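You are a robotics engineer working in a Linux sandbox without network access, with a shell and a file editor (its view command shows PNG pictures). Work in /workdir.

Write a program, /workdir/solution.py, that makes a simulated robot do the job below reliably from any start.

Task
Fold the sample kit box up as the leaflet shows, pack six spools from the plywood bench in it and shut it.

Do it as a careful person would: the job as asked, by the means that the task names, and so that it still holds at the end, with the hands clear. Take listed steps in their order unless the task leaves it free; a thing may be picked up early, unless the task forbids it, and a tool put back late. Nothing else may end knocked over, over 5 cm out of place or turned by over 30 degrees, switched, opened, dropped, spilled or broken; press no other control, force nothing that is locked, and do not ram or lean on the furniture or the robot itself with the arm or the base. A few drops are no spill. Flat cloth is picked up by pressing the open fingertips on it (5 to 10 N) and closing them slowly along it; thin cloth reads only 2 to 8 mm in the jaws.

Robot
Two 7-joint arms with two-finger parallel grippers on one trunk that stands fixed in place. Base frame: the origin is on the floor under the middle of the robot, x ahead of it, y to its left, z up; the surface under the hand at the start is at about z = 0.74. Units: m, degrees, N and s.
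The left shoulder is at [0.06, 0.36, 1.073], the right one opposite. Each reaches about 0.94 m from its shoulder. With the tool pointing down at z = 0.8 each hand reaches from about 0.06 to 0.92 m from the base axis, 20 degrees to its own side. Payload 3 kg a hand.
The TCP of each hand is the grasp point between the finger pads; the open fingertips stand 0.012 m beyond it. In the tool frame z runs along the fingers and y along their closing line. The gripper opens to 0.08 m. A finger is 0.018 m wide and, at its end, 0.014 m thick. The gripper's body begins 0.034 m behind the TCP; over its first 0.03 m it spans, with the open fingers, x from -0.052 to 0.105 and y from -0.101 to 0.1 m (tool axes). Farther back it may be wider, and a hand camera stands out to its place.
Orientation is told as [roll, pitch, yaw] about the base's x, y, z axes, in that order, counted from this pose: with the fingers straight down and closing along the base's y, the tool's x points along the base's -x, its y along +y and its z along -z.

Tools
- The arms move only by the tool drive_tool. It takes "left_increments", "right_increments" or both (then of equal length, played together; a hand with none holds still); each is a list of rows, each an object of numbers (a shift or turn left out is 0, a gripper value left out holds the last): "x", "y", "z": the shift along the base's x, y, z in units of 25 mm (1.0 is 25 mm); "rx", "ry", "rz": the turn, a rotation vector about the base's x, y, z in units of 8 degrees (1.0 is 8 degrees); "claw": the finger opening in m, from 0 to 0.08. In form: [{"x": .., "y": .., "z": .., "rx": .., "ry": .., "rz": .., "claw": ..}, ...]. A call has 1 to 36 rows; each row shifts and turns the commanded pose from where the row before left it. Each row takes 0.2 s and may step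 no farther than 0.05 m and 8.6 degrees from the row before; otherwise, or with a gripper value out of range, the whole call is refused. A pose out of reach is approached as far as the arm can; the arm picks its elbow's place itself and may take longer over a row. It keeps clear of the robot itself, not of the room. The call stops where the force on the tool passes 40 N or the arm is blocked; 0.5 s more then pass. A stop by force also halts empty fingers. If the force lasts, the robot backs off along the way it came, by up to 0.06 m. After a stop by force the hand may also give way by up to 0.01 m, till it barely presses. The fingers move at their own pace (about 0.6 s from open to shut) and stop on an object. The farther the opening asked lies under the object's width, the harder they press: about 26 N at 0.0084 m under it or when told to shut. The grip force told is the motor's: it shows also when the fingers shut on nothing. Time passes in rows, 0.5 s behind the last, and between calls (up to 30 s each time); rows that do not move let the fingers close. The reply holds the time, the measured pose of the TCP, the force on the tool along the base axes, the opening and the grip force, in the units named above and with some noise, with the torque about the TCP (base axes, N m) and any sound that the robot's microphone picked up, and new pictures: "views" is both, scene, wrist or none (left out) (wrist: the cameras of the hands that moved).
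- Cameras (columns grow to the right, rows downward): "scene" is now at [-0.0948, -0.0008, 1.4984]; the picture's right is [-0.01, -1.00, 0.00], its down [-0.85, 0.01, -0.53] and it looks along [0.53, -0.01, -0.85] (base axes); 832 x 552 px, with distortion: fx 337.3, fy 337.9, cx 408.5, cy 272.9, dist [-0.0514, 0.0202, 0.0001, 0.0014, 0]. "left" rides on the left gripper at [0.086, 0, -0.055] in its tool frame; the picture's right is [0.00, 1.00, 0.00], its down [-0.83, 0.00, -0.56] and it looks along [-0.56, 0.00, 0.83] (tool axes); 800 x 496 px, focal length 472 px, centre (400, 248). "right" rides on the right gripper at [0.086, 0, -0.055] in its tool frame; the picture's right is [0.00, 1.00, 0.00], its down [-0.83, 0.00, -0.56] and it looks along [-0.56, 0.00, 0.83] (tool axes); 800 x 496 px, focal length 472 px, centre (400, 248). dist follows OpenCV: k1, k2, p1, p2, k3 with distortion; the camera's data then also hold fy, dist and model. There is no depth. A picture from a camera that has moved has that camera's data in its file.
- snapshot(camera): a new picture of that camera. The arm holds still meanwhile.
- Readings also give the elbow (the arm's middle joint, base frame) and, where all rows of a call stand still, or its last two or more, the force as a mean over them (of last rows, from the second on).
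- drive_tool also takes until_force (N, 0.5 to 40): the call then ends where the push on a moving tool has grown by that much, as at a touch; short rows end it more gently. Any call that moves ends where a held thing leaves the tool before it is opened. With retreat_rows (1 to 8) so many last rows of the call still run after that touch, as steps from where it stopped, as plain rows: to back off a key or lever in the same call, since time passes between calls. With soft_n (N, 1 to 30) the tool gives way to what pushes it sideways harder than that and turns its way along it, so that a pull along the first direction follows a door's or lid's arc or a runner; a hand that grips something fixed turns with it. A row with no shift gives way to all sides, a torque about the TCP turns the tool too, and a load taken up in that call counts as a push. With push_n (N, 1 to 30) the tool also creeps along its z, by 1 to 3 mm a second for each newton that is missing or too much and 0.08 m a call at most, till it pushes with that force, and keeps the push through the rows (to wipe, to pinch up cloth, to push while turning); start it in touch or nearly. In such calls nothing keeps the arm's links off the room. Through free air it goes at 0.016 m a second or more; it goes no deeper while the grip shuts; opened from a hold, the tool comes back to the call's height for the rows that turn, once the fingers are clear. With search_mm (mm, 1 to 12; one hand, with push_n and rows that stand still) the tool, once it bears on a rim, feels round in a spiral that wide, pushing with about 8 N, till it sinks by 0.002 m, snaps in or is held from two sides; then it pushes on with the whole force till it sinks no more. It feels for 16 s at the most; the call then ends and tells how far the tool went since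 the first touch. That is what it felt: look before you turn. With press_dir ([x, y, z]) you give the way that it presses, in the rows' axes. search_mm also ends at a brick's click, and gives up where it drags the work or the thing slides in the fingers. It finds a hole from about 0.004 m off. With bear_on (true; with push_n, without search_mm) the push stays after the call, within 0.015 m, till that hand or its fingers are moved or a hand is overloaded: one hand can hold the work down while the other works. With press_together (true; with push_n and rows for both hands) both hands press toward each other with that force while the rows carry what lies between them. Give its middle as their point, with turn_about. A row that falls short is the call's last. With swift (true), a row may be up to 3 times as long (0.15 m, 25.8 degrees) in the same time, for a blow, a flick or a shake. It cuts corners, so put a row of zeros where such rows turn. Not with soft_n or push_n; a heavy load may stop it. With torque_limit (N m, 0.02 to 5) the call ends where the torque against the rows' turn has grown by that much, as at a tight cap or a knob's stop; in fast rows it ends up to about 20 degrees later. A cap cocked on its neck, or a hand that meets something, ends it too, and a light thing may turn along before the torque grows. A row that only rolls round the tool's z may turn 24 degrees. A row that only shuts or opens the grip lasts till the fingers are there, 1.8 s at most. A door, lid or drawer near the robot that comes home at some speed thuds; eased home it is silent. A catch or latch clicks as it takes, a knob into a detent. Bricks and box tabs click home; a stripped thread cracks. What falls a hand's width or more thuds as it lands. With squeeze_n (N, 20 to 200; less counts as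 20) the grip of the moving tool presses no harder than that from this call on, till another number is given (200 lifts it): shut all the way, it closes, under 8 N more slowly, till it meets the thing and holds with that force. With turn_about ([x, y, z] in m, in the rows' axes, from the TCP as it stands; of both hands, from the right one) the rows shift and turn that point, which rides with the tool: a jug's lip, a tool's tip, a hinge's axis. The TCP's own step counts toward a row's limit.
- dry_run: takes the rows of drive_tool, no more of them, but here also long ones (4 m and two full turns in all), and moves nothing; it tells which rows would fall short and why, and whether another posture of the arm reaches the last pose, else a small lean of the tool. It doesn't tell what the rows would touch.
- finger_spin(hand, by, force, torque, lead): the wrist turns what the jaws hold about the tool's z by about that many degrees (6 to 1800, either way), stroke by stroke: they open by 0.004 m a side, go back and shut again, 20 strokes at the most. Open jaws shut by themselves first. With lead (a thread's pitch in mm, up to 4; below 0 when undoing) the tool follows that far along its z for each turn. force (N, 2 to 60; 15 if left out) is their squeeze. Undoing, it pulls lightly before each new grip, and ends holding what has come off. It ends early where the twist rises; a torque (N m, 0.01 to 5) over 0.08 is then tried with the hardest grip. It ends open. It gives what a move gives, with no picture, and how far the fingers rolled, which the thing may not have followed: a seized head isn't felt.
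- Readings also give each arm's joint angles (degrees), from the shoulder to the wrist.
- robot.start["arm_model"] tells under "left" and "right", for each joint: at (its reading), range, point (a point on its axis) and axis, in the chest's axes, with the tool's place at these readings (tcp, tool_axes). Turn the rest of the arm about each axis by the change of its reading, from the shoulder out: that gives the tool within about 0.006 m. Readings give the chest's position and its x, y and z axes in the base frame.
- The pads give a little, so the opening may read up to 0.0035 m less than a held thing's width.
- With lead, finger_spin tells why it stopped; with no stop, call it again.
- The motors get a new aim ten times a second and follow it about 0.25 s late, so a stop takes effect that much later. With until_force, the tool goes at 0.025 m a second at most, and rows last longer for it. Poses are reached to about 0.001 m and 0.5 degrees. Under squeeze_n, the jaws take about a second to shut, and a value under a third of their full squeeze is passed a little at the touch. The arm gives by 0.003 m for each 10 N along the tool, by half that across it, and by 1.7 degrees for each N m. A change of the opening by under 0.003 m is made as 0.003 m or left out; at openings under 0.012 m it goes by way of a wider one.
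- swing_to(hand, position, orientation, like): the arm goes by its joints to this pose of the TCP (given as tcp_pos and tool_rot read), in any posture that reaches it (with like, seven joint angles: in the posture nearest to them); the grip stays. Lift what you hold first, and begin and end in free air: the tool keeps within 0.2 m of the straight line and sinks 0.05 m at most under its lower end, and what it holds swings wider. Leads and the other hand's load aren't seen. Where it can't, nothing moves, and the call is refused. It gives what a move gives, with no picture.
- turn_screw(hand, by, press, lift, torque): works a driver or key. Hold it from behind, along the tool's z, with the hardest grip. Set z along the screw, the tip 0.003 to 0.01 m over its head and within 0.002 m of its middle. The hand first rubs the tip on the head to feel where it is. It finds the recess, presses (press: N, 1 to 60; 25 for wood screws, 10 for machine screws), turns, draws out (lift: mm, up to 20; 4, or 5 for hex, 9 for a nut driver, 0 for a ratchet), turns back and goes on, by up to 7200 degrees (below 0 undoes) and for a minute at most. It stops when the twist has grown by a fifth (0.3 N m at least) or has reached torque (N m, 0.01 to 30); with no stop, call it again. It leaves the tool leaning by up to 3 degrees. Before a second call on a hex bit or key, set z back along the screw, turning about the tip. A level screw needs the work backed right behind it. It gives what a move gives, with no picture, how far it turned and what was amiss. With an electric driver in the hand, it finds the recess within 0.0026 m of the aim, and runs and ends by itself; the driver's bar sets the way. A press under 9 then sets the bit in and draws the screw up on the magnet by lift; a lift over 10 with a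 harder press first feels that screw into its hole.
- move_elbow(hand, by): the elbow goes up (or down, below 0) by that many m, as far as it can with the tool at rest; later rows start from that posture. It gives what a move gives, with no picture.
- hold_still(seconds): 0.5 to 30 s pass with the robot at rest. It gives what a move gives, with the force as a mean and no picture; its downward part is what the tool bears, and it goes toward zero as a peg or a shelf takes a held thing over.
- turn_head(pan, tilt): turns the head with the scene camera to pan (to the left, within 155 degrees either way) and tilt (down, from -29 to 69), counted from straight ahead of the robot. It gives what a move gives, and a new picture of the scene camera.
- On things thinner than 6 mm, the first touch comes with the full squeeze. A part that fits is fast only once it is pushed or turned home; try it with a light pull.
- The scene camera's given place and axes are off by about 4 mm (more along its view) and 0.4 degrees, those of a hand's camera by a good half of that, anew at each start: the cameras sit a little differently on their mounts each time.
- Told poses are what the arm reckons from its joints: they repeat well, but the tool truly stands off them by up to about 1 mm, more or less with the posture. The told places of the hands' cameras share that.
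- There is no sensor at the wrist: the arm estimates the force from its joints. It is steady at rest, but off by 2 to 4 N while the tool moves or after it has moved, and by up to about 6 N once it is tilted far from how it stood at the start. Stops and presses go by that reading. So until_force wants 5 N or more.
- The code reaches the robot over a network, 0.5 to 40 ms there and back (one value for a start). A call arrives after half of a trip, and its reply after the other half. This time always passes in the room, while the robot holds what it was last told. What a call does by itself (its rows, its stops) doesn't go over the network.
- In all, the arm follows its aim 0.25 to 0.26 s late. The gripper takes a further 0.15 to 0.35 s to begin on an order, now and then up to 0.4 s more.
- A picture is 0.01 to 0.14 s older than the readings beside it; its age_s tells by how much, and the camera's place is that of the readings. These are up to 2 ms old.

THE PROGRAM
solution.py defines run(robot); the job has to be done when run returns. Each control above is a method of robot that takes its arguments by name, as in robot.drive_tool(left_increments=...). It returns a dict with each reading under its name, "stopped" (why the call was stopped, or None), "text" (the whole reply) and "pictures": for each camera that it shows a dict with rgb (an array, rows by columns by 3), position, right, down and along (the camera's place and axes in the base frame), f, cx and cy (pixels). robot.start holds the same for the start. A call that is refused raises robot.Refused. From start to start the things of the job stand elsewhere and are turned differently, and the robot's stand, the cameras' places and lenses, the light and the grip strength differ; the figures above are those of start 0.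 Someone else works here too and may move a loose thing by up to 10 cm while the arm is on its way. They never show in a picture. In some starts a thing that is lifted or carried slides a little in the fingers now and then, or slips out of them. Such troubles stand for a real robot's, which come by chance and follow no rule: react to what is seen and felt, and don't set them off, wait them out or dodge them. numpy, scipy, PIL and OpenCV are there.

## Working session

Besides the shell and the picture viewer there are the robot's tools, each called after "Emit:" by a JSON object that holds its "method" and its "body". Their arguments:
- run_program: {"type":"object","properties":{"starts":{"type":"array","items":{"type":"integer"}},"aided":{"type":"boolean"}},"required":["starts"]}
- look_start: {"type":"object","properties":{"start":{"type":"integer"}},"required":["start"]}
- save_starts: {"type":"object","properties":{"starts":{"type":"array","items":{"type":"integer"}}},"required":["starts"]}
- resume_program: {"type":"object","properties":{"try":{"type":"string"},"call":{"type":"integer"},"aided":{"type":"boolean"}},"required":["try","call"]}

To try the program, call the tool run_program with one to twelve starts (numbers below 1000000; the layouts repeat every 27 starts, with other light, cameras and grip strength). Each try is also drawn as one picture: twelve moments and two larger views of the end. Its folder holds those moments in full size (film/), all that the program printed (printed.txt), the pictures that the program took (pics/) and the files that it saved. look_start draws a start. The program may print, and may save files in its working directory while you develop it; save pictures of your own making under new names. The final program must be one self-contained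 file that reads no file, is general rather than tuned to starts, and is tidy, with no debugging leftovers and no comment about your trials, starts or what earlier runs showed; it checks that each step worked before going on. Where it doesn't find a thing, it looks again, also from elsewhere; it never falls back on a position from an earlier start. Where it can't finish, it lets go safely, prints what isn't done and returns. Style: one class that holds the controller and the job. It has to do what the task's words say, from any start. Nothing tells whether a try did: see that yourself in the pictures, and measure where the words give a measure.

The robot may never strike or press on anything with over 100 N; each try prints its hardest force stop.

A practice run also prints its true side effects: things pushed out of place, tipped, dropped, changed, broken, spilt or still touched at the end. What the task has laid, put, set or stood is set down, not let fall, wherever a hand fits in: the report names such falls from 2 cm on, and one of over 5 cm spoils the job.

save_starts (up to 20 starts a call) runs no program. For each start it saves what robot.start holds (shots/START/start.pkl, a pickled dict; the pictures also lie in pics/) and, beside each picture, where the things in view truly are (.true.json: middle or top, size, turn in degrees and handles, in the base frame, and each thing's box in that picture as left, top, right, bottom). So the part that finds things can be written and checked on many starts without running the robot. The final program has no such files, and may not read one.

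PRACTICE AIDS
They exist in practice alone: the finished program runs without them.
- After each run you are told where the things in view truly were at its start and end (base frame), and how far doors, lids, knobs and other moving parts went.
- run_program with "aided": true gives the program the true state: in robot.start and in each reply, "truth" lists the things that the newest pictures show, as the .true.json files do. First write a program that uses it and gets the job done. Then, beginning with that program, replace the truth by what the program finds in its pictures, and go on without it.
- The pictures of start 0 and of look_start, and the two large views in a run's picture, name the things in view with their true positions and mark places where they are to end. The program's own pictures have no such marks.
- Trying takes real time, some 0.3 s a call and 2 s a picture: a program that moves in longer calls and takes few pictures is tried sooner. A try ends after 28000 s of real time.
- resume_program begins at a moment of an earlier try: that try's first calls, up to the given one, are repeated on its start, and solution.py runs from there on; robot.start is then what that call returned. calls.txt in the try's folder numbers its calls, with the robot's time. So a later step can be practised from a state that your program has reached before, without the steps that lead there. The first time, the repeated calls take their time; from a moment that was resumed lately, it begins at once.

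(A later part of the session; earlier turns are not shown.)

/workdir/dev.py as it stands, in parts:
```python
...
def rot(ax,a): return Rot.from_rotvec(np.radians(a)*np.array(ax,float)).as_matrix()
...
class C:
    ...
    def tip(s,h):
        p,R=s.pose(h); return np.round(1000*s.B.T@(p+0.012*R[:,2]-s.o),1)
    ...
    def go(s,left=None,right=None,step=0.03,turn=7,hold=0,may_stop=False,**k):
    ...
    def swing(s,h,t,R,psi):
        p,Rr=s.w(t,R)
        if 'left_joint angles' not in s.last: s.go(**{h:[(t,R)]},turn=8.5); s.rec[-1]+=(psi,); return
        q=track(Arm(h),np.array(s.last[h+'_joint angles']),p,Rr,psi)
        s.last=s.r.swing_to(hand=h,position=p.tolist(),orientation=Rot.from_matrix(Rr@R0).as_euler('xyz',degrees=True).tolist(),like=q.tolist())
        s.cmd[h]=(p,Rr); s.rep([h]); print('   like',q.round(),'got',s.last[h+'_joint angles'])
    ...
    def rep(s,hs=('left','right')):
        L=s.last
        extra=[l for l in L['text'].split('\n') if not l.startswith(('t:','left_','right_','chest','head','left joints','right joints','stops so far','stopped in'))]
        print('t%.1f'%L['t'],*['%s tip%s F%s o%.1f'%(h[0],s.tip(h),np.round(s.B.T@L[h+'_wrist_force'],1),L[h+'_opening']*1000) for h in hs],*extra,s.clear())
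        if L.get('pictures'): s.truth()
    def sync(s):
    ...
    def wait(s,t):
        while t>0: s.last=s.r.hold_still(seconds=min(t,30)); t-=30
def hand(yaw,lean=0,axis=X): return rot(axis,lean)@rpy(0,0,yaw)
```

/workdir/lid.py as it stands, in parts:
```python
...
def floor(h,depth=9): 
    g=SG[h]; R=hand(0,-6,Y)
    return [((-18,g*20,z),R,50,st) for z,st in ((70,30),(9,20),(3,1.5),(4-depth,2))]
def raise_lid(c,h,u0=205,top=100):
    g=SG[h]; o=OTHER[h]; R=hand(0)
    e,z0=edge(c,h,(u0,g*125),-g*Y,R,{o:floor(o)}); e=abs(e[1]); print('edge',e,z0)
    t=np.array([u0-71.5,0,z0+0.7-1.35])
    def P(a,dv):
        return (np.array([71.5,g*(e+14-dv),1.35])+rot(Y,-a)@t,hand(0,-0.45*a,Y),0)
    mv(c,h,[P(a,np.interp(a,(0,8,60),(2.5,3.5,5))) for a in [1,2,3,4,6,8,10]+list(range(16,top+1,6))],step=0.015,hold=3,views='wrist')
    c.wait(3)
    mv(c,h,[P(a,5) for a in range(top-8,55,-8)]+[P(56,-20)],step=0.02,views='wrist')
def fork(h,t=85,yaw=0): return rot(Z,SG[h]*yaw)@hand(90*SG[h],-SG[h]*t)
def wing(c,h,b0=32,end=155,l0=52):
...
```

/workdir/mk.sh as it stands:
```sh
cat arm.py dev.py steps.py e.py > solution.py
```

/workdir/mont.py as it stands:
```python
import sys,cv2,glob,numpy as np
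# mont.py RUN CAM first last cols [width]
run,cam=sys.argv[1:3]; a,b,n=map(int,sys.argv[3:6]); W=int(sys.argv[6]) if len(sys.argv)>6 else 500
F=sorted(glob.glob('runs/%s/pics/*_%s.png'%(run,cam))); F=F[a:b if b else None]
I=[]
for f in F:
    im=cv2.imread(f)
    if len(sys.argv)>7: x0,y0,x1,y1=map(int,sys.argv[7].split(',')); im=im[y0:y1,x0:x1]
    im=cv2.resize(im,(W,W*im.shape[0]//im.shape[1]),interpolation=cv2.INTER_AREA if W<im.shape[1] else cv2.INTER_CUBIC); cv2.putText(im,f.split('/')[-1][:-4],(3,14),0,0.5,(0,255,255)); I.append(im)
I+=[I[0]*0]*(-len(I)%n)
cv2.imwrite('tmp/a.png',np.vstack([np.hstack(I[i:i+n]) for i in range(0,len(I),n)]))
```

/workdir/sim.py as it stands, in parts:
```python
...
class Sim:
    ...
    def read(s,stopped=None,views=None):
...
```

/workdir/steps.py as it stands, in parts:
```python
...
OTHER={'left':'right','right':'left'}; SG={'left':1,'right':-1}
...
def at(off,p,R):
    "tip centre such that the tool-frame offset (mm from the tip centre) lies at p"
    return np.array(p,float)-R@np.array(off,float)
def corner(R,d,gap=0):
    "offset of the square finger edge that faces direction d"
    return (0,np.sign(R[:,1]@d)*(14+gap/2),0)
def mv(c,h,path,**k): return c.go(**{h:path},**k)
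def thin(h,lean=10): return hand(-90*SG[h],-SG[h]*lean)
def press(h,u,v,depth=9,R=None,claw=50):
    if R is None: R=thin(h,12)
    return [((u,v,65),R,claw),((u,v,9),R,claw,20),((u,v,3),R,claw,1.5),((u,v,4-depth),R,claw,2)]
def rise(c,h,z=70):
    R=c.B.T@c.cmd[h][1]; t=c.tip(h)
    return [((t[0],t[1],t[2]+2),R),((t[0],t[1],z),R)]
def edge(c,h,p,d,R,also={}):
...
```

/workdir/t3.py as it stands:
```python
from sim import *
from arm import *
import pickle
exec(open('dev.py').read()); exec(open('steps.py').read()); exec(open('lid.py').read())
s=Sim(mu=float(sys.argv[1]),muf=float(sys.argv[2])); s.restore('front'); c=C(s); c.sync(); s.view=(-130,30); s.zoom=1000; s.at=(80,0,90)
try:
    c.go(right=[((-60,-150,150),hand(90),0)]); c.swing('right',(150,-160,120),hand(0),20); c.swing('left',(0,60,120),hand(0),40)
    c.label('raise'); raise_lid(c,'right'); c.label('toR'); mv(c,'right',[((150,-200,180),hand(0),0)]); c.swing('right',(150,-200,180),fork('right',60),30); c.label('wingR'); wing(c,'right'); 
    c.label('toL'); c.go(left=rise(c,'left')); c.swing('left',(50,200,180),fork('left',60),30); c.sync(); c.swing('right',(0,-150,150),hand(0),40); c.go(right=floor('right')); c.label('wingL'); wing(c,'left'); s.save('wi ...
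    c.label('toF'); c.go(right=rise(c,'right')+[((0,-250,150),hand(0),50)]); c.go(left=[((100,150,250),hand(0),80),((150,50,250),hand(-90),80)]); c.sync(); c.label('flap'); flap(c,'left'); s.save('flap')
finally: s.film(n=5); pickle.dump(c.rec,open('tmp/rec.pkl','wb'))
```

```bash
cd /workdir && echo 'cat arm.py dev.py steps.py lid.py e.py > solution.py' > mk.sh && python3 - <<'E'
s=open('/workdir/lid.py').read()
a=s.index('def raise_lid'); b=s.index('def fork')
s=s[:a]+'''def raise_lid(c,h,u0=205,top=96):
    g=SG[h]; o=OTHER[h]; R=hand(0)
    e,z0=edge(c,h,(u0,g*125),-g*Y,R,{o:floor(o)}); e=abs(e[1]); print('edge',e,z0)
    t=np.array([u0-71.5,0,0]); 
    def P(a,dv):
        R=hand(0,-g*np.interp(a,(10,60),(0,32)))
        return (at(corner(R,-g*Y),np.array([71.5,g*(e-dv),z0+0.7])+rot(Y,-a)@t,R),R,0)
    path=[P(a,np.interp(a,(0,8,60),(2.2,2.7,4))) for a in [1,2,3,4,6,8,10]+list(range(16,top+1,5))]
    for a,b in ((0,7),(7,14),(14,99)): mv(c,h,path[a:b],step=0.015,views='wrist')
    c.wait(3)
    mv(c,h,[P(a,4) for a in range(top-8,55,-8)]+[P(56,-20)],step=0.02,views='both')
'''+s[b:]
open('/workdir/lid.py','w').write(s)
E
python3 t3.py 0.5 1.0 > tmp/o1.txt; grep -v '^t' tmp/o1.txt | cut -c1-200 | head -7;  tail -1 tmp/o1.txt
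cat > e.py <<'E'
def run(robot):
    c=C(robot); h='right'; o='left'
    try:
        c.sync()
        c.swing('left',(0,150,130),hand(0),20)
        R=thin(h,0)
        mv(c,h,[((-64,-45,80),R,0),((-64,-45,52),R,0)],views='wrist')
        for z in (46,43,40,37): mv(c,h,[((-64,-45,z),R,0,2)],views='wrist')
        mv(c,h,rise(c,h,100),views='both')
        c.swing('right',(150,-160,120),hand(0),20); c.sync()
        raise_lid(c,'right')
    except Abort: print('abort')
E
sh mk.sh
```

```text
== raise
edge 122.80000000000001 -0.1000000000000002
    BOX [0.3937, -0.0185, 0.7413] -83.22 t0.1, BW=6.3, FW=87.5, IN=79.8, LID=3.6, TOP=81.4, lbe=87.4, lfe=89.4, ls=92.2, rbe=87.3, rfe=89.4, rlw=4.6, rs=91.9
    BOX [0.3927, -0.017, 0.7413] -83.58 t0.1, BW=35.8, FW=87.8, IN=80.3, LID=9.0, TOP=82.4, lbe=88.3, lfe=89.5, ls=92.2, rbe=88.5, rfe=89.4, rlw=9.5, rs=91.6
    BOX [0.3904, -0.0175, 0.7412] -85.12 t0.0, BW=75.8, FW=87.8, IN=80.4, LID=13.1, TOP=82.8, lbe=89.4, lfe=89.5, ls=92.2, rbe=89.4, rfe=89.4, rlw=26.1, rs=91.4
    BOX [0.3913, -0.0174, 0.7412] -84.64 t0.0, BW=36.8, FW=87.8, IN=79.7, LID=-0.6, TOP=82.7, lbe=89.2, lfe=89.5, ls=92.2, rbe=89.1, rfe=89.4, rlw=7.8, rs=91.4
== toR
hits left_body/right_body@188.5
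```

Emit:
{"method": "resume_program", "body": {"try": "027_start0", "call": 75, "aided": true}}

```text
start 0: the program ran to its end; ended at 237 s after 19 calls; force stops 0; side effects: kit box is still touched; picture: runs/028_start0/film.png
truly, at the start (base frame, m): sample kit box middle [0.395, -0.022, 0.741], turned -84.0 degrees; spool middle [0.489, 0.175, 0.752], turned -54.0 degrees; sample kit box inside top [0.397, -0.022, 0.743], turned -84.0 degrees; spool middle [0.514, -0.206, 0.752], turned 40.0 degrees; spool middle [0.347, -0.218, 0.752], turned -11.0 degrees; spool middle [0.319, 0.225, 0.752], turned -96.0 degrees; spool middle [0.241, 0.185, 0.752], turned -72.0 degrees; spool middle [0.353, -0.297, 0.752], turned 38.0 degrees; sample kit box left lid wing middle [0.568, 0.102, 0.741], turned to 0.0 degrees (shut 90.0, open 0.0); sample kit box left back ear middle [0.476, 0.102, 0.741], turned to 0.0 degrees (shut 90.0, open 0.0); sample kit box right lid wing middle [0.589, -0.109, 0.741], turned to 0.0 degrees (shut 90.0, open 0.0); sample kit box right back ear middle [0.499, -0.128, 0.741], turned to 0.0 degrees (shut 90.0, open 0.0); sample kit box left side middle [0.383, 0.093, 0.741], turned to 0.0 degrees (shut 90.0, open 0.0); sample kit box lid middle [0.576, -0.004, 0.741], turned to 0.0 degrees (shut 90.0, open 0.0); sample kit box back wall middle [0.488, -0.013, 0.741], turned to -0.0 degrees (shut 90.0, open 0.0); sample kit box right side middle [0.407, -0.137, 0.741], turned to 0.0 degrees (shut 90.0, open 0.0)
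truly, at the end (base frame, m): sample kit box middle [0.403, -0.024, 0.741], turned -85.0 degrees; spool middle [0.489, 0.175, 0.752], turned -54.0 degrees; sample kit box inside top [0.404, -0.024, 0.743], turned -85.0 degrees; spool middle [0.514, -0.206, 0.752], turned 40.0 degrees; spool middle [0.347, -0.218, 0.752], turned -11.0 degrees; spool middle [0.319, 0.225, 0.752], turned -96.0 degrees; spool middle [0.241, 0.185, 0.752], turned -72.0 degrees; spool middle [0.353, -0.297, 0.752], turned 38.0 degrees; sample kit box front wall middle [0.331, -0.031, 0.763], turned to 89.3 degrees (shut 90.0, open 0.0); sample kit box wall top middle [0.334, -0.031, 0.784], turned to 90.7 degrees (shut 90.0, open 0.0); sample kit box left side middle [0.394, 0.069, 0.763], turned to 90.7 degrees (shut 90.0, open 0.0); sample kit box left back ear middle [0.466, 0.052, 0.763], turned to 84.3 degrees (shut 90.0, open 0.0); sample kit box back wall middle [0.495, -0.015, 0.742], turned to 0.4 degrees (shut 90.0, open 0.0); sample kit box right side middle [0.412, -0.118, 0.763], turned to 89.3 degrees (shut 90.0, open 0.0); sample kit box right back ear middle [0.479, -0.087, 0.763], turned to 85.4 degrees (shut 90.0, open 0.0); sample kit box right lid wing middle [0.596, -0.112, 0.742], turned to -0.4 degrees (shut 90.0, open 0.0)
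truly, parts that move: sample kit box left lid wing turns from 90 (shut) to 0 (open) degrees: 0 at the start, 0 to 0 on the way, 0 at the end; sample kit box left back ear turns from 90 (shut) to 0 (open) degrees: 0 at the start, 0 to 84.5 on the way, 84.3 at the end; sample kit box right lid wing turns from 90 (shut) to 0 (open) degrees: 0 at the start, -0.4 to 0 on the way, -0.4 at the end; sample kit box right back ear turns from 90 (shut) to 0 (open) degrees: 0 at the start, 0 to 85.4 on the way, 85.4 at the end; sample kit box left side turns from 90 (shut) to 0 (open) degrees: 0 at the start, 0 to 90.8 on the way, 90.7 at the end; sample kit box lid turns from 90 (shut) to 0 (open) degrees: 0 at the start, -0.2 to 0 on the way, -0.2 at the end; sample kit box back wall turns from 90 (shut) to 0 (open) degrees: -0 at the start, -0 to 0.4 on the way, 0.4 at the end; sample kit box right side turns from 90 (shut) to 0 (open) degrees: 0 at the start, 0 to 90.2 on the way, 89.3 at the end
19.6, 93.8, 153.6, -37.1, 33.4, 66.8]
t206.4 r tip[-63.3 -44.7  51.8] F[-1.6  1.1  0.2] o0.0 59 hand/l7
    BOX [0.402, -0.024, 0.742] -85.0 t0, FW=89.5, IN=101.3, TOP=77.5, lbe=84.3, ls=90.7, rbe=85.4, rfe=89.5, rs=89.3
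t207.5 r tip[-63.6 -44.7  47.2] F[-1.1 -0.6  1.8] o0.0 heard: click, click 59 hand/l7
    BOX [0.402, -0.024, 0.741] -85.0 t0, FW=89.4, IN=98.3, TOP=80.6, lbe=84.3, ls=90.7, rbe=85.4, rfe=89.5, rs=89.3
t208.5 r tip[-63.1 -44.6  46.8] F[-2.1 -1.9  8.4] o0.0 58 hand/l7
    BOX [0.402, -0.024, 0.741] -85.0 t0, FW=90.1, IN=98.3, TOP=80.6, lbe=84.3, ls=90.7, rbe=85.4, rfe=89.6, rs=89.3
t209.4 r tip[-62.6 -44.6  46.1] F[-2.  -3.5 16.8] o0.0 58 hand/l7
    BOX [0.402, -0.024, 0.741] -85.0 t0, FW=90.6, IN=92.3, TOP=86.7, lbe=84.3, ls=90.7, rbe=85.4, rfe=90.0, rs=89.3
t210.3 r tip[-62.4 -44.6  45.6] F[-3.5 -5.3 24. ] o0.0 58 hand/l7
    BOX [0.402, -0.023, 0.741] -85.0 t0, FW=90.6, IN=88.3, TOP=90.8, lbe=84.3, ls=90.7, rbe=85.4, rfe=90.1, rs=89.3
t211.4 r tip[-61.3 -44.5 100.4] F[-1.2 -0.1 -1.3] o0.0 59 hand/l7
    BOX [0.402, -0.024, 0.741] -85.0 t0, FW=89.3, IN=88.3, TOP=90.7, lbe=84.3, ls=90.7, rbe=85.4, rfe=89.5, rs=89.3
t215.4 r tip[ 149.6 -159.6  120.4] F[-1.7  0.2 -0.7] o0.0 188 hand/plate
   like [-30.  26.  50. 128. -33.  39.  38.] got [-31.1, 27.0, 51.0, 127.6, -33.6, 39.7, 38.7]
t219.5 l tip[-18.   20.    3.8] F[-1.5  8.  26.4] o50.2 r tip[ 205.2 -106.9    2.9] F[-1.4  0.1  2.6] o0.0 95 l7/plate
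t221.4 r tip[ 204.7 -143.     1.9] F[-0.7  1.6 -0.3] o0.0 119 l7/plate
t222.5 r tip[ 204.6 -137.2    1.2] F[-1.3  0.9 -1.2] o0.0 114 l7/plate
t223.2 r tip[ 205.5 -136.5    1.5] F[ 1.1 -2.  -0.9] o0.0 114 l7/plate
t223.9 r tip[ 205.6 -136.3    1.5] F[-2.4 -4.4  1.7] o0.0 113 l7/plate
t224.7 r tip[ 205.6 -136.3    1.5] F[-0.4 -6.2  1.5] o0.0 114 l7/plate
edge 122.30000000000001 -0.30000000000000027
t226.7 r tip[ 203.4 -133.1   23.8] F[-0.2  0.  -1.3] o0.0 110 l7/plate
    BOX [0.402, -0.024, 0.741] -85.0 t0, FLAP=-0.9, FW=89.3, TOP=90.7, lbe=84.3, ls=90.7, rbe=85.4
t228.7 r tip[ 164.1 -129.9   91. ] F[ 1.1  0.4 -0.2] o0.0 141 l7/plate
    BOX [0.402, -0.024, 0.741] -85.0 t0, FW=89.3, TOP=90.7, lbe=84.3, ls=90.7, rbe=85.4
t231.3 r tip[  57.3 -130.2  126.2] F[ 0.3 -0.1 -0.3] o0.0 87 l7/hand
    BOX [0.402, -0.024, 0.741] -85.0 t0, FW=89.3, TOP=90.7, lbe=84.3, ls=90.7, rbe=85.4, rs=89.3
t236.9 r tip[ 146.2 -153.6  104.8] F[-0.1  0.5 -0.1] o0.0 161 l7/hand
    BOX [0.403, -0.024, 0.741] -85.0 t0, FW=89.3, TOP=90.7, lbe=84.3, ls=90.7, rbe=85.4, rs=89.3
```

```bash
cd /workdir && grep -B7 -A2 '^edge' runs/021_start0/printed.txt runs/021_start4/printed.txt runs/024_start0/printed.txt | cut -d: -f2- | sed 's/runs.*txt-//' | cut -c1-150; python3 mont.py 028_start0 right -4 0 4 480
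```

```text
wall 1798309804.6890776
t2.6 l tip[ -0.3 120.3 119.9] F[2.8 1.3 0.9] o49.9 r tip[   0.6 -160.1  120.4] F[-1.  -0.7 -0.5] o0.0
t6.1 l tip[ 0.7 49.7  4.7] F[-4.6  4.3 27.2] o50.2 r tip[   0.1 -119.7    3.2] F[-0.9 -1.1  4. ] o0.0
t8.0 r tip[   0.2 -155.7    2.2] F[-1.   0.6  0.9] o0.0
t9.1 r tip[   0.1 -151.1    1.4] F[-0.8  0.1 -0.5] o0.0
t9.8 r tip[  -0.1 -150.4    1.4] F[-0.9 -3.2 -0.1] o0.0
t10.5 r tip[  -0.1 -150.3    1.4] F[-0.6 -7.2  0.3] o0.0
edge 136.3 0.0
t13.7 r tip[   0.1 -141.5   26.1] F[-0.9 -9.3  0.1] o0.0
    BOX [0.395, -0.022, 0.741] -84.0 t0, rs=35.5
--
t37.2 l tip[ 1.2 50.  69.5] F[2.2 1.5 0.7] o49.9 r tip[   0.4 -150.7   75.5] F[-0.7  0.5 -1.3] o49.6
t40.3 l tip[  1.2 159.4  74.7] F[1.1 0.7 1.5] o0.0
    BOX [0.396, -0.022, 0.741] -84.0 t0, rfe=-16.4, rs=87.9
t44.0 l tip[  0.9 119.2   3.2] F[-1.1  2.8  9.8] o0.0 r tip[  0.9 -50.5   4.7] F[-6.3 -2.8 25. ] o49.6
t45.9 l tip[  0.7 155.7   1.3] F[0.4 1.3 1.6] o0.0
t47.0 l tip[  0.5 150.4   1.2] F[-0.4  3.6  1.9] o0.0
t47.7 l tip[  0.6 150.1   1.2] F[-0.4  7.3  1.7] o0.0
edge 136.1 0.3999999999999999
t50.8 l tip[  0.8 141.7  25.5] F[ 0.1 13.7  1.3] o0.0
    BOX [0.396, -0.022, 0.741] -84.0 t0, ls=34.7, rfe=-16.4, rs=87.9
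--
    BOX [0.4, -0.025, 0.742] -85.0 t0, IN=0.7, TOP=-0.7, lbe=84.9, rfe=85.3, rs=86.3
t154.4 l tip[46.8  7.9 75.9] F[0.4 1.  1.3] o30.4 r tip[-143.6  -91.    74.4] F[-0.5 -0.2 -0.1] o0.0
t157.9 l tip[47.1  7.6  5.9] F[-4.9  8.9 25.3] o30.4 r tip[-143.9  -56.     3. ] F[ 0.8 -2.   9.6] o0.0
t159.8 r tip[-180.2  -55.5    0.7] F[-1.4 -0.4 -1.1] o0.0
t160.9 r tip[-177.1  -56.3    0.4] F[-5.8 -0.9 -1.1] o0.0
t161.6 r tip[-176.7  -56.3    0.4] F[-7.2 -1.5 -1.4] o0.0
t162.3 r tip[-175.6  -56.8    0.5] F[-8.8 -1.5  0.1] o0.0
edge [-161.6  -55.     0. ] 0.5999999999999996
t168.2 r tip[-119.9  -56.4   82.6] F[-4.1 -1.8  3.2] o0.0
    BOX [0.404, -0.026, 0.741] -85.0 t0, FW=48.0, IN=13.3, TOP=18.3, lbe=84.9, lfe=85.6, ls=86.6, rfe=85.3, rs=86.2
--
wall 1798309802.9072564
t2.9 l tip[ -0.7 120.7 120.2] F[-1.2 -1.   0.8] o50.0 r tip[   0.3 -160.2  120. ] F[-0.2 -1.   0. ] o0.0
t6.4 l tip[-0.3 49.8  4.5] F[-3.6  4.  26.8] o50.0 r tip[   0.4 -119.5    3.2] F[-1.2 -2.9  8.1] o0.0
t8.4 r tip[   0.4 -155.9    1.6] F[-1.   0.7 -0.5] o0.0
t9.5 r tip[   0.9 -150.6    1.1] F[-2.2 -1.2 -1.7] o0.0
t10.3 r tip[   0.9 -149.8    1.5] F[-1.5 -5.  -1.7] o0.0
t11.0 r tip[   0.9 -149.7    1.5] F[-1.3 -7.2 -2.4] o0.0
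edge 135.7 0.09999999999999987
t14.2 r tip[   0.6 -140.7   27.1] F[ -1.  -11.3   0.9] o0.0
    BOX [0.4, -0.04, 0.741] -86.0 t0, rs=37.2
--
t41.2 l tip[ -0.4 161.   75.2] F[-1.1 -2.1 -0.2] o0.0
    BOX [0.4, -0.04, 0.741] -86.0 t0, rbe=-18.3, rfe=-18.3, rs=88.5
t45.0 l tip[ -0.3 120.    2.9] F[1.3 0.2 6.6] o0.0 r tip[  0.7 -50.7   4.7] F[-6.8 -2.  25.7] o50.0
t46.9 l tip[ -0.3 156.6   1.1] F[-1.5 -1.3  0.6] o0.0
t48.1 l tip[ -0.4 151.1   0.9] F[-0.7  0.2  0.5] o0.0
t48.8 l tip[ -0.6 150.8   0.9] F[0.2 4.  0.6] o0.0
t49.5 l tip[ -0.6 150.7   0.9] F[0.6 4.8 1. ] o0.0
edge 136.7 -6.661338147750939e-16
t52.7 l tip[ -1.1 143.   25. ] F[ 1.2  6.8 -0.9] o0.0
    BOX [0.4, -0.04, 0.741] -86.0 t0, ls=33.2, rbe=-18.3, rfe=-18.3, rs=88.5
--
t156.7 l tip[ 50.3   7.3 110.4] F[2.6 1.1 0.5] o50.6 102 cam/l7
   like [-25.  65.  73. 110. -42.  73.  72.] got [-24.4, 63.5, 71.7, 110.0, -40.0, 72.0, 70.8]
t160.1 r tip[-144.9  -69.8  109.9] F[-1.2  0.1 -0.1] o0.0 106 cam/l7
   like [103. -18. -62. 168. -39.  26. -17.] got [99.7, -17.0, -58.3, 168.3, -35.6, 24.9, -19.7]
t164.0 l tip[50.3  8.1  7. ] F[-5.  10.1 33. ] o30.4 r tip[-145.5  -50.     3. ] F[-1.3  0.5 11.6] o0.0 99 cam/l7
t165.9 r tip[-181.1  -49.6    1.6] F[-0.  -0.1  2.1] o0.0 131 cam/l7
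t167.0 r tip[-177.8  -49.7    1. ] F[-6.3 -0.5  5.1] o0.0 128 cam/l7
edge [-163.8  -50.     0. ] -0.20000000000000018
t172.9 r tip[-123.6  -50.5   81.8] F[-5.7 -1.   4. ] o0.0 102 l7/hand
    BOX [0.401, -0.023, 0.741] -84.0 t0, FW=46.4, IN=13.7, TOP=17.2, lbe=84.4, lfe=86.3, ls=89.6, rfe=85.3, rs=86.2
```

View /workdir/tmp/a.png

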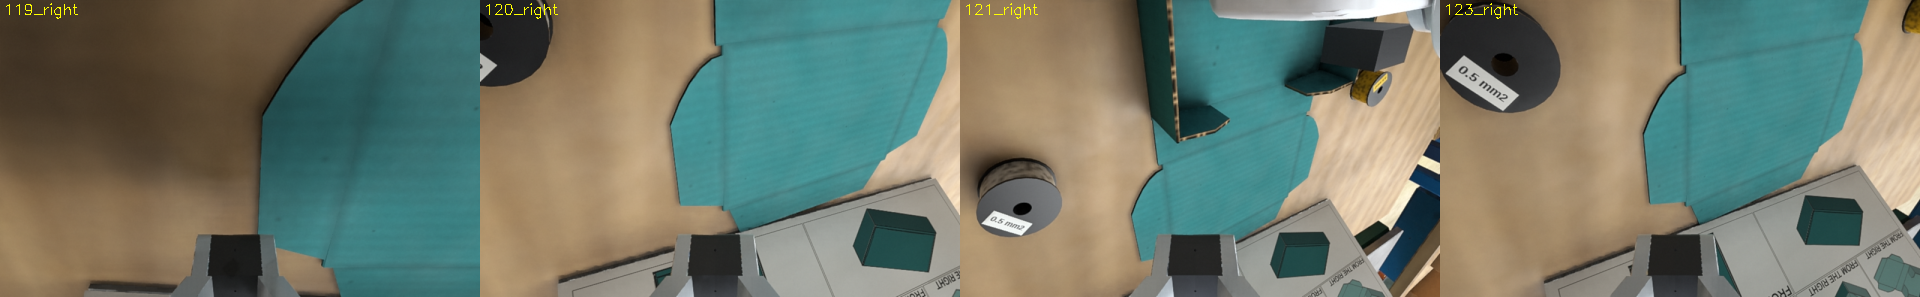

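```bash
cd /workdir && tail -10 runs/028_start0/calls.txt; cat > e.py <<'E'
def run(robot):
    c=C(robot,(0.402,-0.024),5); h='right'; o='left'; g=-1
    try:
        c.rep(); R=hand(0)
        mv(c,h,[((205,-142,1.0),R,0,3)])
        mv(c,h,[((205,-142,-0.3),R,0,1)])
        mv(c,h,[((205,-142,-1),R,0,1)])
        mv(c,h,[((205,-142,-0.3),R,0,1)])
        mv(c,h,[((205,-134,-0.3),R,0,2)],views='wrist')
        for z in (0.5,1.5,2.5,4,6,9,14,20):
            mv(c,h,[((205,-134,z),R,0,1)],views='wrist'); c.rep([o])
    except Abort: print('abort')
E
sh mk.sh
```

```text
85 221.4 s drive_tool
86 222.5 s drive_tool
87 223.2 s drive_tool
88 223.9 s drive_tool
89 224.7 s drive_tool
90 226.7 s drive_tool
91 228.7 s drive_tool
92 231.3 s drive_tool
93 234.9 s hold_still
94 236.9 s drive_tool
```

Emit:
{"method": "resume_program", "body": {"try": "028_start0", "call": 86, "aided": true}}

```text
start 0: the program ran to its end; ended at 236 s after 13 calls; force stops 0; side effects: kit box is still touched; picture: runs/029_start0/film.png
truly, at the start (base frame, m): sample kit box middle [0.395, -0.022, 0.741], turned -84.0 degrees; spool middle [0.489, 0.175, 0.752], turned -54.0 degrees; sample kit box inside top [0.397, -0.022, 0.743], turned -84.0 degrees; spool middle [0.514, -0.206, 0.752], turned 40.0 degrees; spool middle [0.347, -0.218, 0.752], turned -11.0 degrees; spool middle [0.319, 0.225, 0.752], turned -96.0 degrees; spool middle [0.241, 0.185, 0.752], turned -72.0 degrees; spool middle [0.353, -0.297, 0.752], turned 38.0 degrees; sample kit box left lid wing middle [0.568, 0.102, 0.741], turned to 0.0 degrees (shut 90.0, open 0.0); sample kit box left back ear middle [0.476, 0.102, 0.741], turned to 0.0 degrees (shut 90.0, open 0.0); sample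 kit box right lid wing middle [0.589, -0.109, 0.741], turned to 0.0 degrees (shut 90.0, open 0.0); sample kit box right back ear middle [0.499, -0.128, 0.741], turned to 0.0 degrees (shut 90.0, open 0.0); sample kit box left side middle [0.383, 0.093, 0.741], turned to 0.0 degrees (shut 90.0, open 0.0); sample kit box lid middle [0.576, -0.004, 0.741], turned to 0.0 degrees (shut 90.0, open 0.0); sample kit box back wall middle [0.488, -0.013, 0.741], turned to -0.0 degrees (shut 90.0, open 0.0); sample kit box right side middle [0.407, -0.137, 0.741], turned to 0.0 degrees (shut 90.0, open 0.0)
truly, at the end (base frame, m): sample kit box middle [0.403, -0.024, 0.741], turned -84.0 degrees; sample kit box inside top [0.404, -0.024, 0.743], turned -84.0 degrees; spool middle [0.514, -0.206, 0.752], turned 40.0 degrees; spool middle [0.347, -0.218, 0.752], turned -11.0 degrees; spool middle [0.319, 0.225, 0.752], turned -96.0 degrees; spool middle [0.241, 0.185, 0.752], turned -72.0 degrees; spool middle [0.353, -0.297, 0.752], turned 38.0 degrees; sample kit box right lid wing middle [0.596, -0.111, 0.742], turned to -0.1 degrees (shut 90.0, open 0.0); sample kit box front wall middle [0.331, -0.031, 0.763], turned to 89.3 degrees (shut 90.0, open 0.0); sample kit box wall top middle [0.334, -0.031, 0.784], turned to 90.7 degrees (shut 90.0, open 0.0); sample kit box left side middle [0.393, 0.069, 0.763], turned to 90.7 degrees (shut 90.0, open 0.0); sample kit box left back ear middle [0.466, 0.052, 0.763], turned to 84.3 degrees (shut 90.0, open 0.0); sample kit box back wall middle [0.495, -0.015, 0.742], turned to 0.7 degrees (shut 90.0, open 0.0); sample kit box right side middle [0.412, -0.118, 0.763], turned to 89.3 degrees (shut 90.0, open 0.0); sample kit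 box right back ear middle [0.479, -0.087, 0.763], turned to 85.4 degrees (shut 90.0, open 0.0); sample kit box lid middle [0.583, -0.006, 0.742], turned to -0.3 degrees (shut 90.0, open 0.0)
truly, parts that move: sample kit box left lid wing turns from 90 (shut) to 0 (open) degrees: 0 at the start, 0 to 0 on the way, 0 at the end; sample kit box left back ear turns from 90 (shut) to 0 (open) degrees: 0 at the start, 0 to 84.3 on the way, 84.3 at the end; sample kit box right lid wing turns from 90 (shut) to 0 (open) degrees: 0 at the start, -0.1 to 8 on the way, -0.1 at the end; sample kit box right back ear turns from 90 (shut) to 0 (open) degrees: 0 at the start, 0 to 85.4 on the way, 85.4 at the end; sample kit box left side turns from 90 (shut) to 0 (open) degrees: 0 at the start, 0 to 90.7 on the way, 90.7 at the end; sample kit box lid turns from 90 (shut) to 0 (open) degrees: 0 at the start, -0.3 to 0 on the way, -0.3 at the end; sample kit box back wall turns from 90 (shut) to 0 (open) degrees: -0 at the start, -0 to 0.9 on the way, 0.7 at the end; sample kit box right side turns from 90 (shut) to 0 (open) degrees: 0 at the start, 0 to 89.3 on the way, 89.3 at the end
rs=89.3
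t228.6 r tip[ 205.4 -135.9    0.6] F[ 0.2 -5.5 -1.3] o0.0 113 l7/plate
    BOX [0.402, -0.024, 0.741] -85.0 t0, FW=89.3, TOP=90.7, lbe=84.3, ls=90.7, rbe=85.4, rlw=0.7, rs=89.3
t228.6 l tip[-18.3  19.6   4.1] F[-1.4  7.2 26.7] o50.2 113 l7/plate
    BOX [0.402, -0.024, 0.741] -85.0 t0, FW=89.3, TOP=90.7, lbe=84.3, ls=90.7, rbe=85.4, rlw=0.7, rs=89.3
t229.3 r tip[ 205.4 -135.7    1.1] F[ 0.2 -5.5 -1.5] o0.0 113 l7/plate
    BOX [0.402, -0.024, 0.741] -84.0 t0, FW=89.3, TOP=90.7, lbe=84.3, ls=90.7, rbe=85.4, rlw=1.3, rs=89.3
t229.3 l tip[-18.3  19.6   4.1] F[-1.4  7.2 26.6] o50.2 113 l7/plate
    BOX [0.402, -0.024, 0.741] -84.0 t0, FW=89.3, TOP=90.7, lbe=84.3, ls=90.7, rbe=85.4, rlw=1.3, rs=89.3
t230.2 r tip[ 205.6 -135.7    2.6] F[ 0.2 -5.  -2. ] o0.0 113 l7/plate
    BOX [0.403, -0.024, 0.741] -84.0 t0, FW=89.3, TOP=90.7, lbe=84.3, ls=90.7, rbe=85.4, rlw=3.5, rs=89.3
t230.2 l tip[-18.3  19.6   4.1] F[-1.6  7.5 26.8] o50.2 113 l7/plate
    BOX [0.403, -0.024, 0.741] -84.0 t0, FW=89.3, TOP=90.7, lbe=84.3, ls=90.7, rbe=85.4, rlw=3.5, rs=89.3
t231.1 r tip[ 205.7 -135.5    5.1] F[ 1.  -3.4 -2.2] o0.0 113 l7/plate
    BOX [0.403, -0.024, 0.741] -84.0 t0, BW=0.7, FW=89.3, TOP=90.7, lbe=84.3, ls=90.7, rbe=85.4, rlw=5.8, rs=89.3
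t231.1 l tip[-18.3  19.6   4.1] F[-1.5  7.2 26.4] o50.2 113 l7/plate
    BOX [0.403, -0.024, 0.741] -84.0 t0, BW=0.7, FW=89.3, TOP=90.7, lbe=84.3, ls=90.7, rbe=85.4, rlw=5.8, rs=89.3
t232.3 r tip[ 205.3 -135.5    7.4] F[ 1.5 -3.3 -3.3] o0.0 113 l7/plate
    BOX [0.403, -0.024, 0.741] -84.0 t0, BW=0.9, FW=89.3, TOP=90.7, lbe=84.3, ls=90.7, rbe=85.4, rlw=8.0, rs=89.3
t232.3 l tip[-18.3  19.6   4.1] F[-1.6  7.1 26.6] o50.2 113 l7/plate
    BOX [0.403, -0.024, 0.741] -84.0 t0, BW=0.9, FW=89.3, TOP=90.7, lbe=84.3, ls=90.7, rbe=85.4, rlw=8.0, rs=89.3
t233.8 r tip[ 205.4 -133.9   13.3] F[-0.2  0.2 -1.2] o0.0 112 l7/plate
    BOX [0.403, -0.024, 0.741] -84.0 t0, BW=0.7, FW=89.3, TOP=90.7, lbe=84.3, ls=90.7, rbe=85.4, rs=89.3
t233.8 l tip[-18.3  19.6   4.1] F[-1.2  6.8 26.4] o50.2 112 l7/plate
    BOX [0.403, -0.024, 0.741] -84.0 t0, BW=0.7, FW=89.3, TOP=90.7, lbe=84.3, ls=90.7, rbe=85.4, rs=89.3
t235.5 r tip[ 205.2 -134.    19.6] F[-0.6 -0.2 -1.3] o0.0 112 l7/plate
    BOX [0.403, -0.024, 0.741] -84.0 t0, BW=0.7, FW=89.3, TOP=90.7, lbe=84.3, ls=90.7, rbe=85.4, rs=89.3
t235.5 l tip[-18.3  19.5   4.1] F[-1.1  6.5 26.5] o50.2 112 l7/plate
    BOX [0.403, -0.024, 0.741] -84.0 t0, BW=0.7, FW=89.3, TOP=90.7, lbe=84.3, ls=90.7, rbe=85.4, rs=89.3
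```

```bash
cd /workdir
tail -20 runs/028_start0/calls.txt | head -10; cat > e.py <<'E'
def run(robot):
    c=C(robot,(0.4022,-0.0238),5.3); h='right'; o='left'; g=-1
    try:
        c.rep(); R=hand(0); u0=215
        c.go(left=press('left',45,20,10,hand(0),70),right=[((u0,-150,60),R,0),((u0,-150,8),R,0),((u0,-150,2),R,0,1.5),((u0,-150,-1),R,0,0.7)])
        mv(c,h,[((u0,-145,-0.5),R,0,2)])
        for v in (-138,-136,-134.5): mv(c,h,[((u0,v,-0.5),R,0,2)])
        e=-c.tip(h)[1]-14; t=np.array([u0-71.5,0,0])
        def P(a,dv):
            return (at(corner(R,-g*Y),np.array([71.5,g*(e-dv),-0.3])+rot(Y,-a)@t,R),R,0)
        for a in (0,3,6,10,15,22,30,40): mv(c,h,[P(a,np.interp(a,(0,10,30),(2.7,4,5)))],step=0.01,views='wrist')
    except Abort: print('abort')
E
sh mk.sh
```

```text
75 202.6 s drive_tool
76 204.7 s swing_to
77 206.4 s drive_tool
78 207.5 s drive_tool
79 208.5 s drive_tool
80 209.4 s drive_tool
81 210.3 s drive_tool
82 211.4 s drive_tool
83 215.4 s swing_to
84 219.5 s drive_tool
```

Emit:
{"method": "resume_program", "body": {"try": "028_start0", "call": 83, "aided": true}}

```text
start 0: the program ran to its end; ended at 232 s after 13 calls; force stops 0; side effects: kit box is still touched; kit box right dust is still touched; picture: runs/030_start0/film.png
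truly, at the start (base frame, m): sample kit box middle [0.395, -0.022, 0.741], turned -84.0 degrees; spool middle [0.489, 0.175, 0.752], turned -54.0 degrees; sample kit box inside top [0.397, -0.022, 0.743], turned -84.0 degrees; spool middle [0.514, -0.206, 0.752], turned 40.0 degrees; spool middle [0.347, -0.218, 0.752], turned -11.0 degrees; spool middle [0.319, 0.225, 0.752], turned -96.0 degrees; spool middle [0.241, 0.185, 0.752], turned -72.0 degrees; spool middle [0.353, -0.297, 0.752], turned 38.0 degrees; sample kit box left lid wing middle [0.568, 0.102, 0.741], turned to 0.0 degrees (shut 90.0, open 0.0); sample kit box left back ear middle [0.476, 0.102, 0.741], turned to 0.0 degrees (shut 90.0, open 0.0); sample kit box right lid wing middle [0.589, -0.109, 0.741], turned to 0.0 degrees (shut 90.0, open 0.0); sample kit box right back ear middle [0.499, -0.128, 0.741], turned to 0.0 degrees (shut 90.0, open 0.0); sample kit box left side middle [0.383, 0.093, 0.741], turned to 0.0 degrees (shut 90.0, open 0.0); sample kit box lid middle [0.576, -0.004, 0.741], turned to 0.0 degrees (shut 90.0, open 0.0); sample kit box back wall middle [0.488, -0.013, 0.741], turned to -0.0 degrees (shut 90.0, open 0.0); sample kit box right side middle [0.407, -0.137, 0.741], turned to 0.0 degrees (shut 90.0, open 0.0)
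truly, at the end (base frame, m): sample kit box middle [0.403, -0.024, 0.741], turned -84.0 degrees; spool middle [0.489, 0.175, 0.752], turned -54.0 degrees; sample kit box inside top [0.405, -0.024, 0.743], turned -84.0 degrees; spool middle [0.514, -0.206, 0.752], turned 40.0 degrees; spool middle [0.347, -0.218, 0.752], turned -11.0 degrees; spool middle [0.319, 0.225, 0.752], turned -96.0 degrees; spool middle [0.241, 0.185, 0.752], turned -72.0 degrees; spool middle [0.353, -0.297, 0.752], turned 38.0 degrees; sample kit box right lid wing middle [0.573, -0.112, 0.81], turned to 6.6 degrees (shut 90.0, open 0.0); sample kit box back wall middle [0.493, -0.014, 0.752], turned to 29.4 degrees (shut 90.0, open 0.0); sample kit box left back ear middle [0.466, 0.053, 0.763], turned to 84.8 degrees (shut 90.0, open 0.0); sample kit box left side middle [0.394, 0.07, 0.763], turned to 90.4 degrees (shut 90.0, open 0.0); sample kit box right back ear middle [0.48, -0.086, 0.763], turned to 85.4 degrees (shut 90.0, open 0.0); sample kit box front wall middle [0.332, -0.031, 0.763], turned to 89.3 degrees (shut 90.0, open 0.0); sample kit box wall top middle [0.335, -0.031, 0.785], turned to 90.7 degrees (shut 90.0, open 0.0); sample kit box right side middle [0.413, -0.118, 0.763], turned to 89.3 degrees (shut 90.0, open 0.0)
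truly, parts that move: sample kit box left lid wing turns from 90 (shut) to 0 (open) degrees: 0 at the start, 0 to 0 on the way, 0 at the end; sample kit box left back ear turns from 90 (shut) to 0 (open) degrees: 0 at the start, 0 to 84.8 on the way, 84.8 at the end; sample kit box right lid wing turns from 90 (shut) to 0 (open) degrees: 0 at the start, 0 to 11.8 on the way, 6.6 at the end; sample kit box right back ear turns from 90 (shut) to 0 (open) degrees: 0 at the start, 0 to 85.4 on the way, 85.4 at the end; sample kit box left side turns from 90 (shut) to 0 (open) degrees: 0 at the start, 0 to 90.7 on the way, 90.4 at the end; sample kit box lid turns from 90 (shut) to 0 (open) degrees: 0 at the start, -0.4 to 11.1 on the way, 11.1 at the end; sample kit box back wall turns from 90 (shut) to 0 (open) degrees: -0 at the start, -0 to 29.4 on the way, 29.4 at the end; sample kit box right side turns from 90 (shut) to 0 (open) degrees: 0 at the start, 0 to 89.3 on the way, 89.3 at the end
t215.4 l tip[ -0.1 149.6 130.3] F[0.6 1.5 0.1] o30.4 r tip[ 149.4 -160.2  120.5] F[-1.7  0.2 -0.7] o0.0 188 hand/plate
t221.1 l tip[45.7 19.8  3. ] F[-3.8  6.8 27.4] o70.4 r tip[ 214.3 -149.8    0.2] F[0.  1.1 0.3] o0.0 89 l7/plate
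t222.2 r tip[ 214.3 -144.9    0.1] F[-1.2  0.3  1.1] o0.0 86 l7/plate
t223.5 r tip[ 214.6 -138.4    0. ] F[-0.8 -1.6  1.3] o0.0 80 l7/plate
t224.2 r tip[ 214.5 -137.7    0. ] F[-1.1 -4.4  2.1] o0.0 79 l7/plate
t224.9 r tip[ 214.5 -137.7    0.1] F[-1.7 -7.2  2.5] o0.0 78 l7/plate
t225.7 r tip[ 214.6 -137.6    0.1] F[-0.1 -5.2 -0.3] o0.0 78 l7/plate
    BOX [0.403, -0.024, 0.741] -85.0 t0, FW=89.3, TOP=90.7, lbe=84.3, ls=90.7, rbe=85.4, rs=89.3
t226.4 r tip[ 214.5 -136.8    5.8] F[ 1.7 -3.4 -2.8] o0.0 78 l7/plate
    BOX [0.403, -0.024, 0.741] -85.0 t0, BW=0.9, FW=89.3, TOP=90.7, lbe=84.3, ls=90.7, rbe=85.4, rlw=6.7, rs=89.3
t227.1 r tip[ 213.1 -136.5   13.1] F[ 1.  -2.3 -3.1] o0.0 77 l7/plate
    BOX [0.403, -0.024, 0.741] -85.0 t0, BW=3.5, FW=89.3, TOP=90.7, lbe=84.3, ls=90.7, rbe=85.4, rlw=8.6, rs=89.3
t228.1 r tip[ 212.5 -136.5   22.8] F[ 0.2 -4.  -3.4] o0.0 76 l7/plate
    BOX [0.403, -0.024, 0.741] -84.0 t0, BW=5.8, FW=89.3, LID=0.8, TOP=90.7, lbe=84.3, ls=90.7, rbe=85.4, rlw=11.8, rs=89.3
t229.0 r tip[ 209.6 -136.2   35.8] F[ 1.  -4.4 -2.3] o0.0 74 l7/plate
    BOX [0.403, -0.024, 0.741] -84.0 t0, BW=9.3, FW=89.3, LID=5.6, TOP=90.7, lbe=84.3, ls=90.7, rbe=85.4, rlw=5.8, rs=89.3
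t229.9 r tip[ 203.5 -136.    52.5] F[ 0.4 -4.  -1.6] o0.0 72 l7/plate
    BOX [0.403, -0.024, 0.741] -84.0 t0, BW=13.7, FW=89.3, LID=9.6, TOP=90.7, lbe=84.3, ls=90.7, rbe=85.4, rlw=5.8, rs=89.3
t231.0 r tip[ 195.3 -135.4   70.4] F[ 1.6 -5.5 -1.9] o0.0 70 l7/plate
    BOX [0.403, -0.024, 0.741] -84.0 t0, BW=20.4, FW=89.3, LID=11.1, TOP=90.7, lbe=84.3, ls=90.7, rbe=85.4, rlw=6.5, rs=89.3
t232.2 r tip[ 181.  -135.3   90.6] F[ 1.1 -4.9 -2.5] o0.0 72 l7/plate
    BOX [0.403, -0.024, 0.741] -84.0 t0, BW=29.4, FW=89.3, TOP=90.7, lbe=84.8, ls=90.4, rbe=85.4, rlw=6.6, rs=89.3
```

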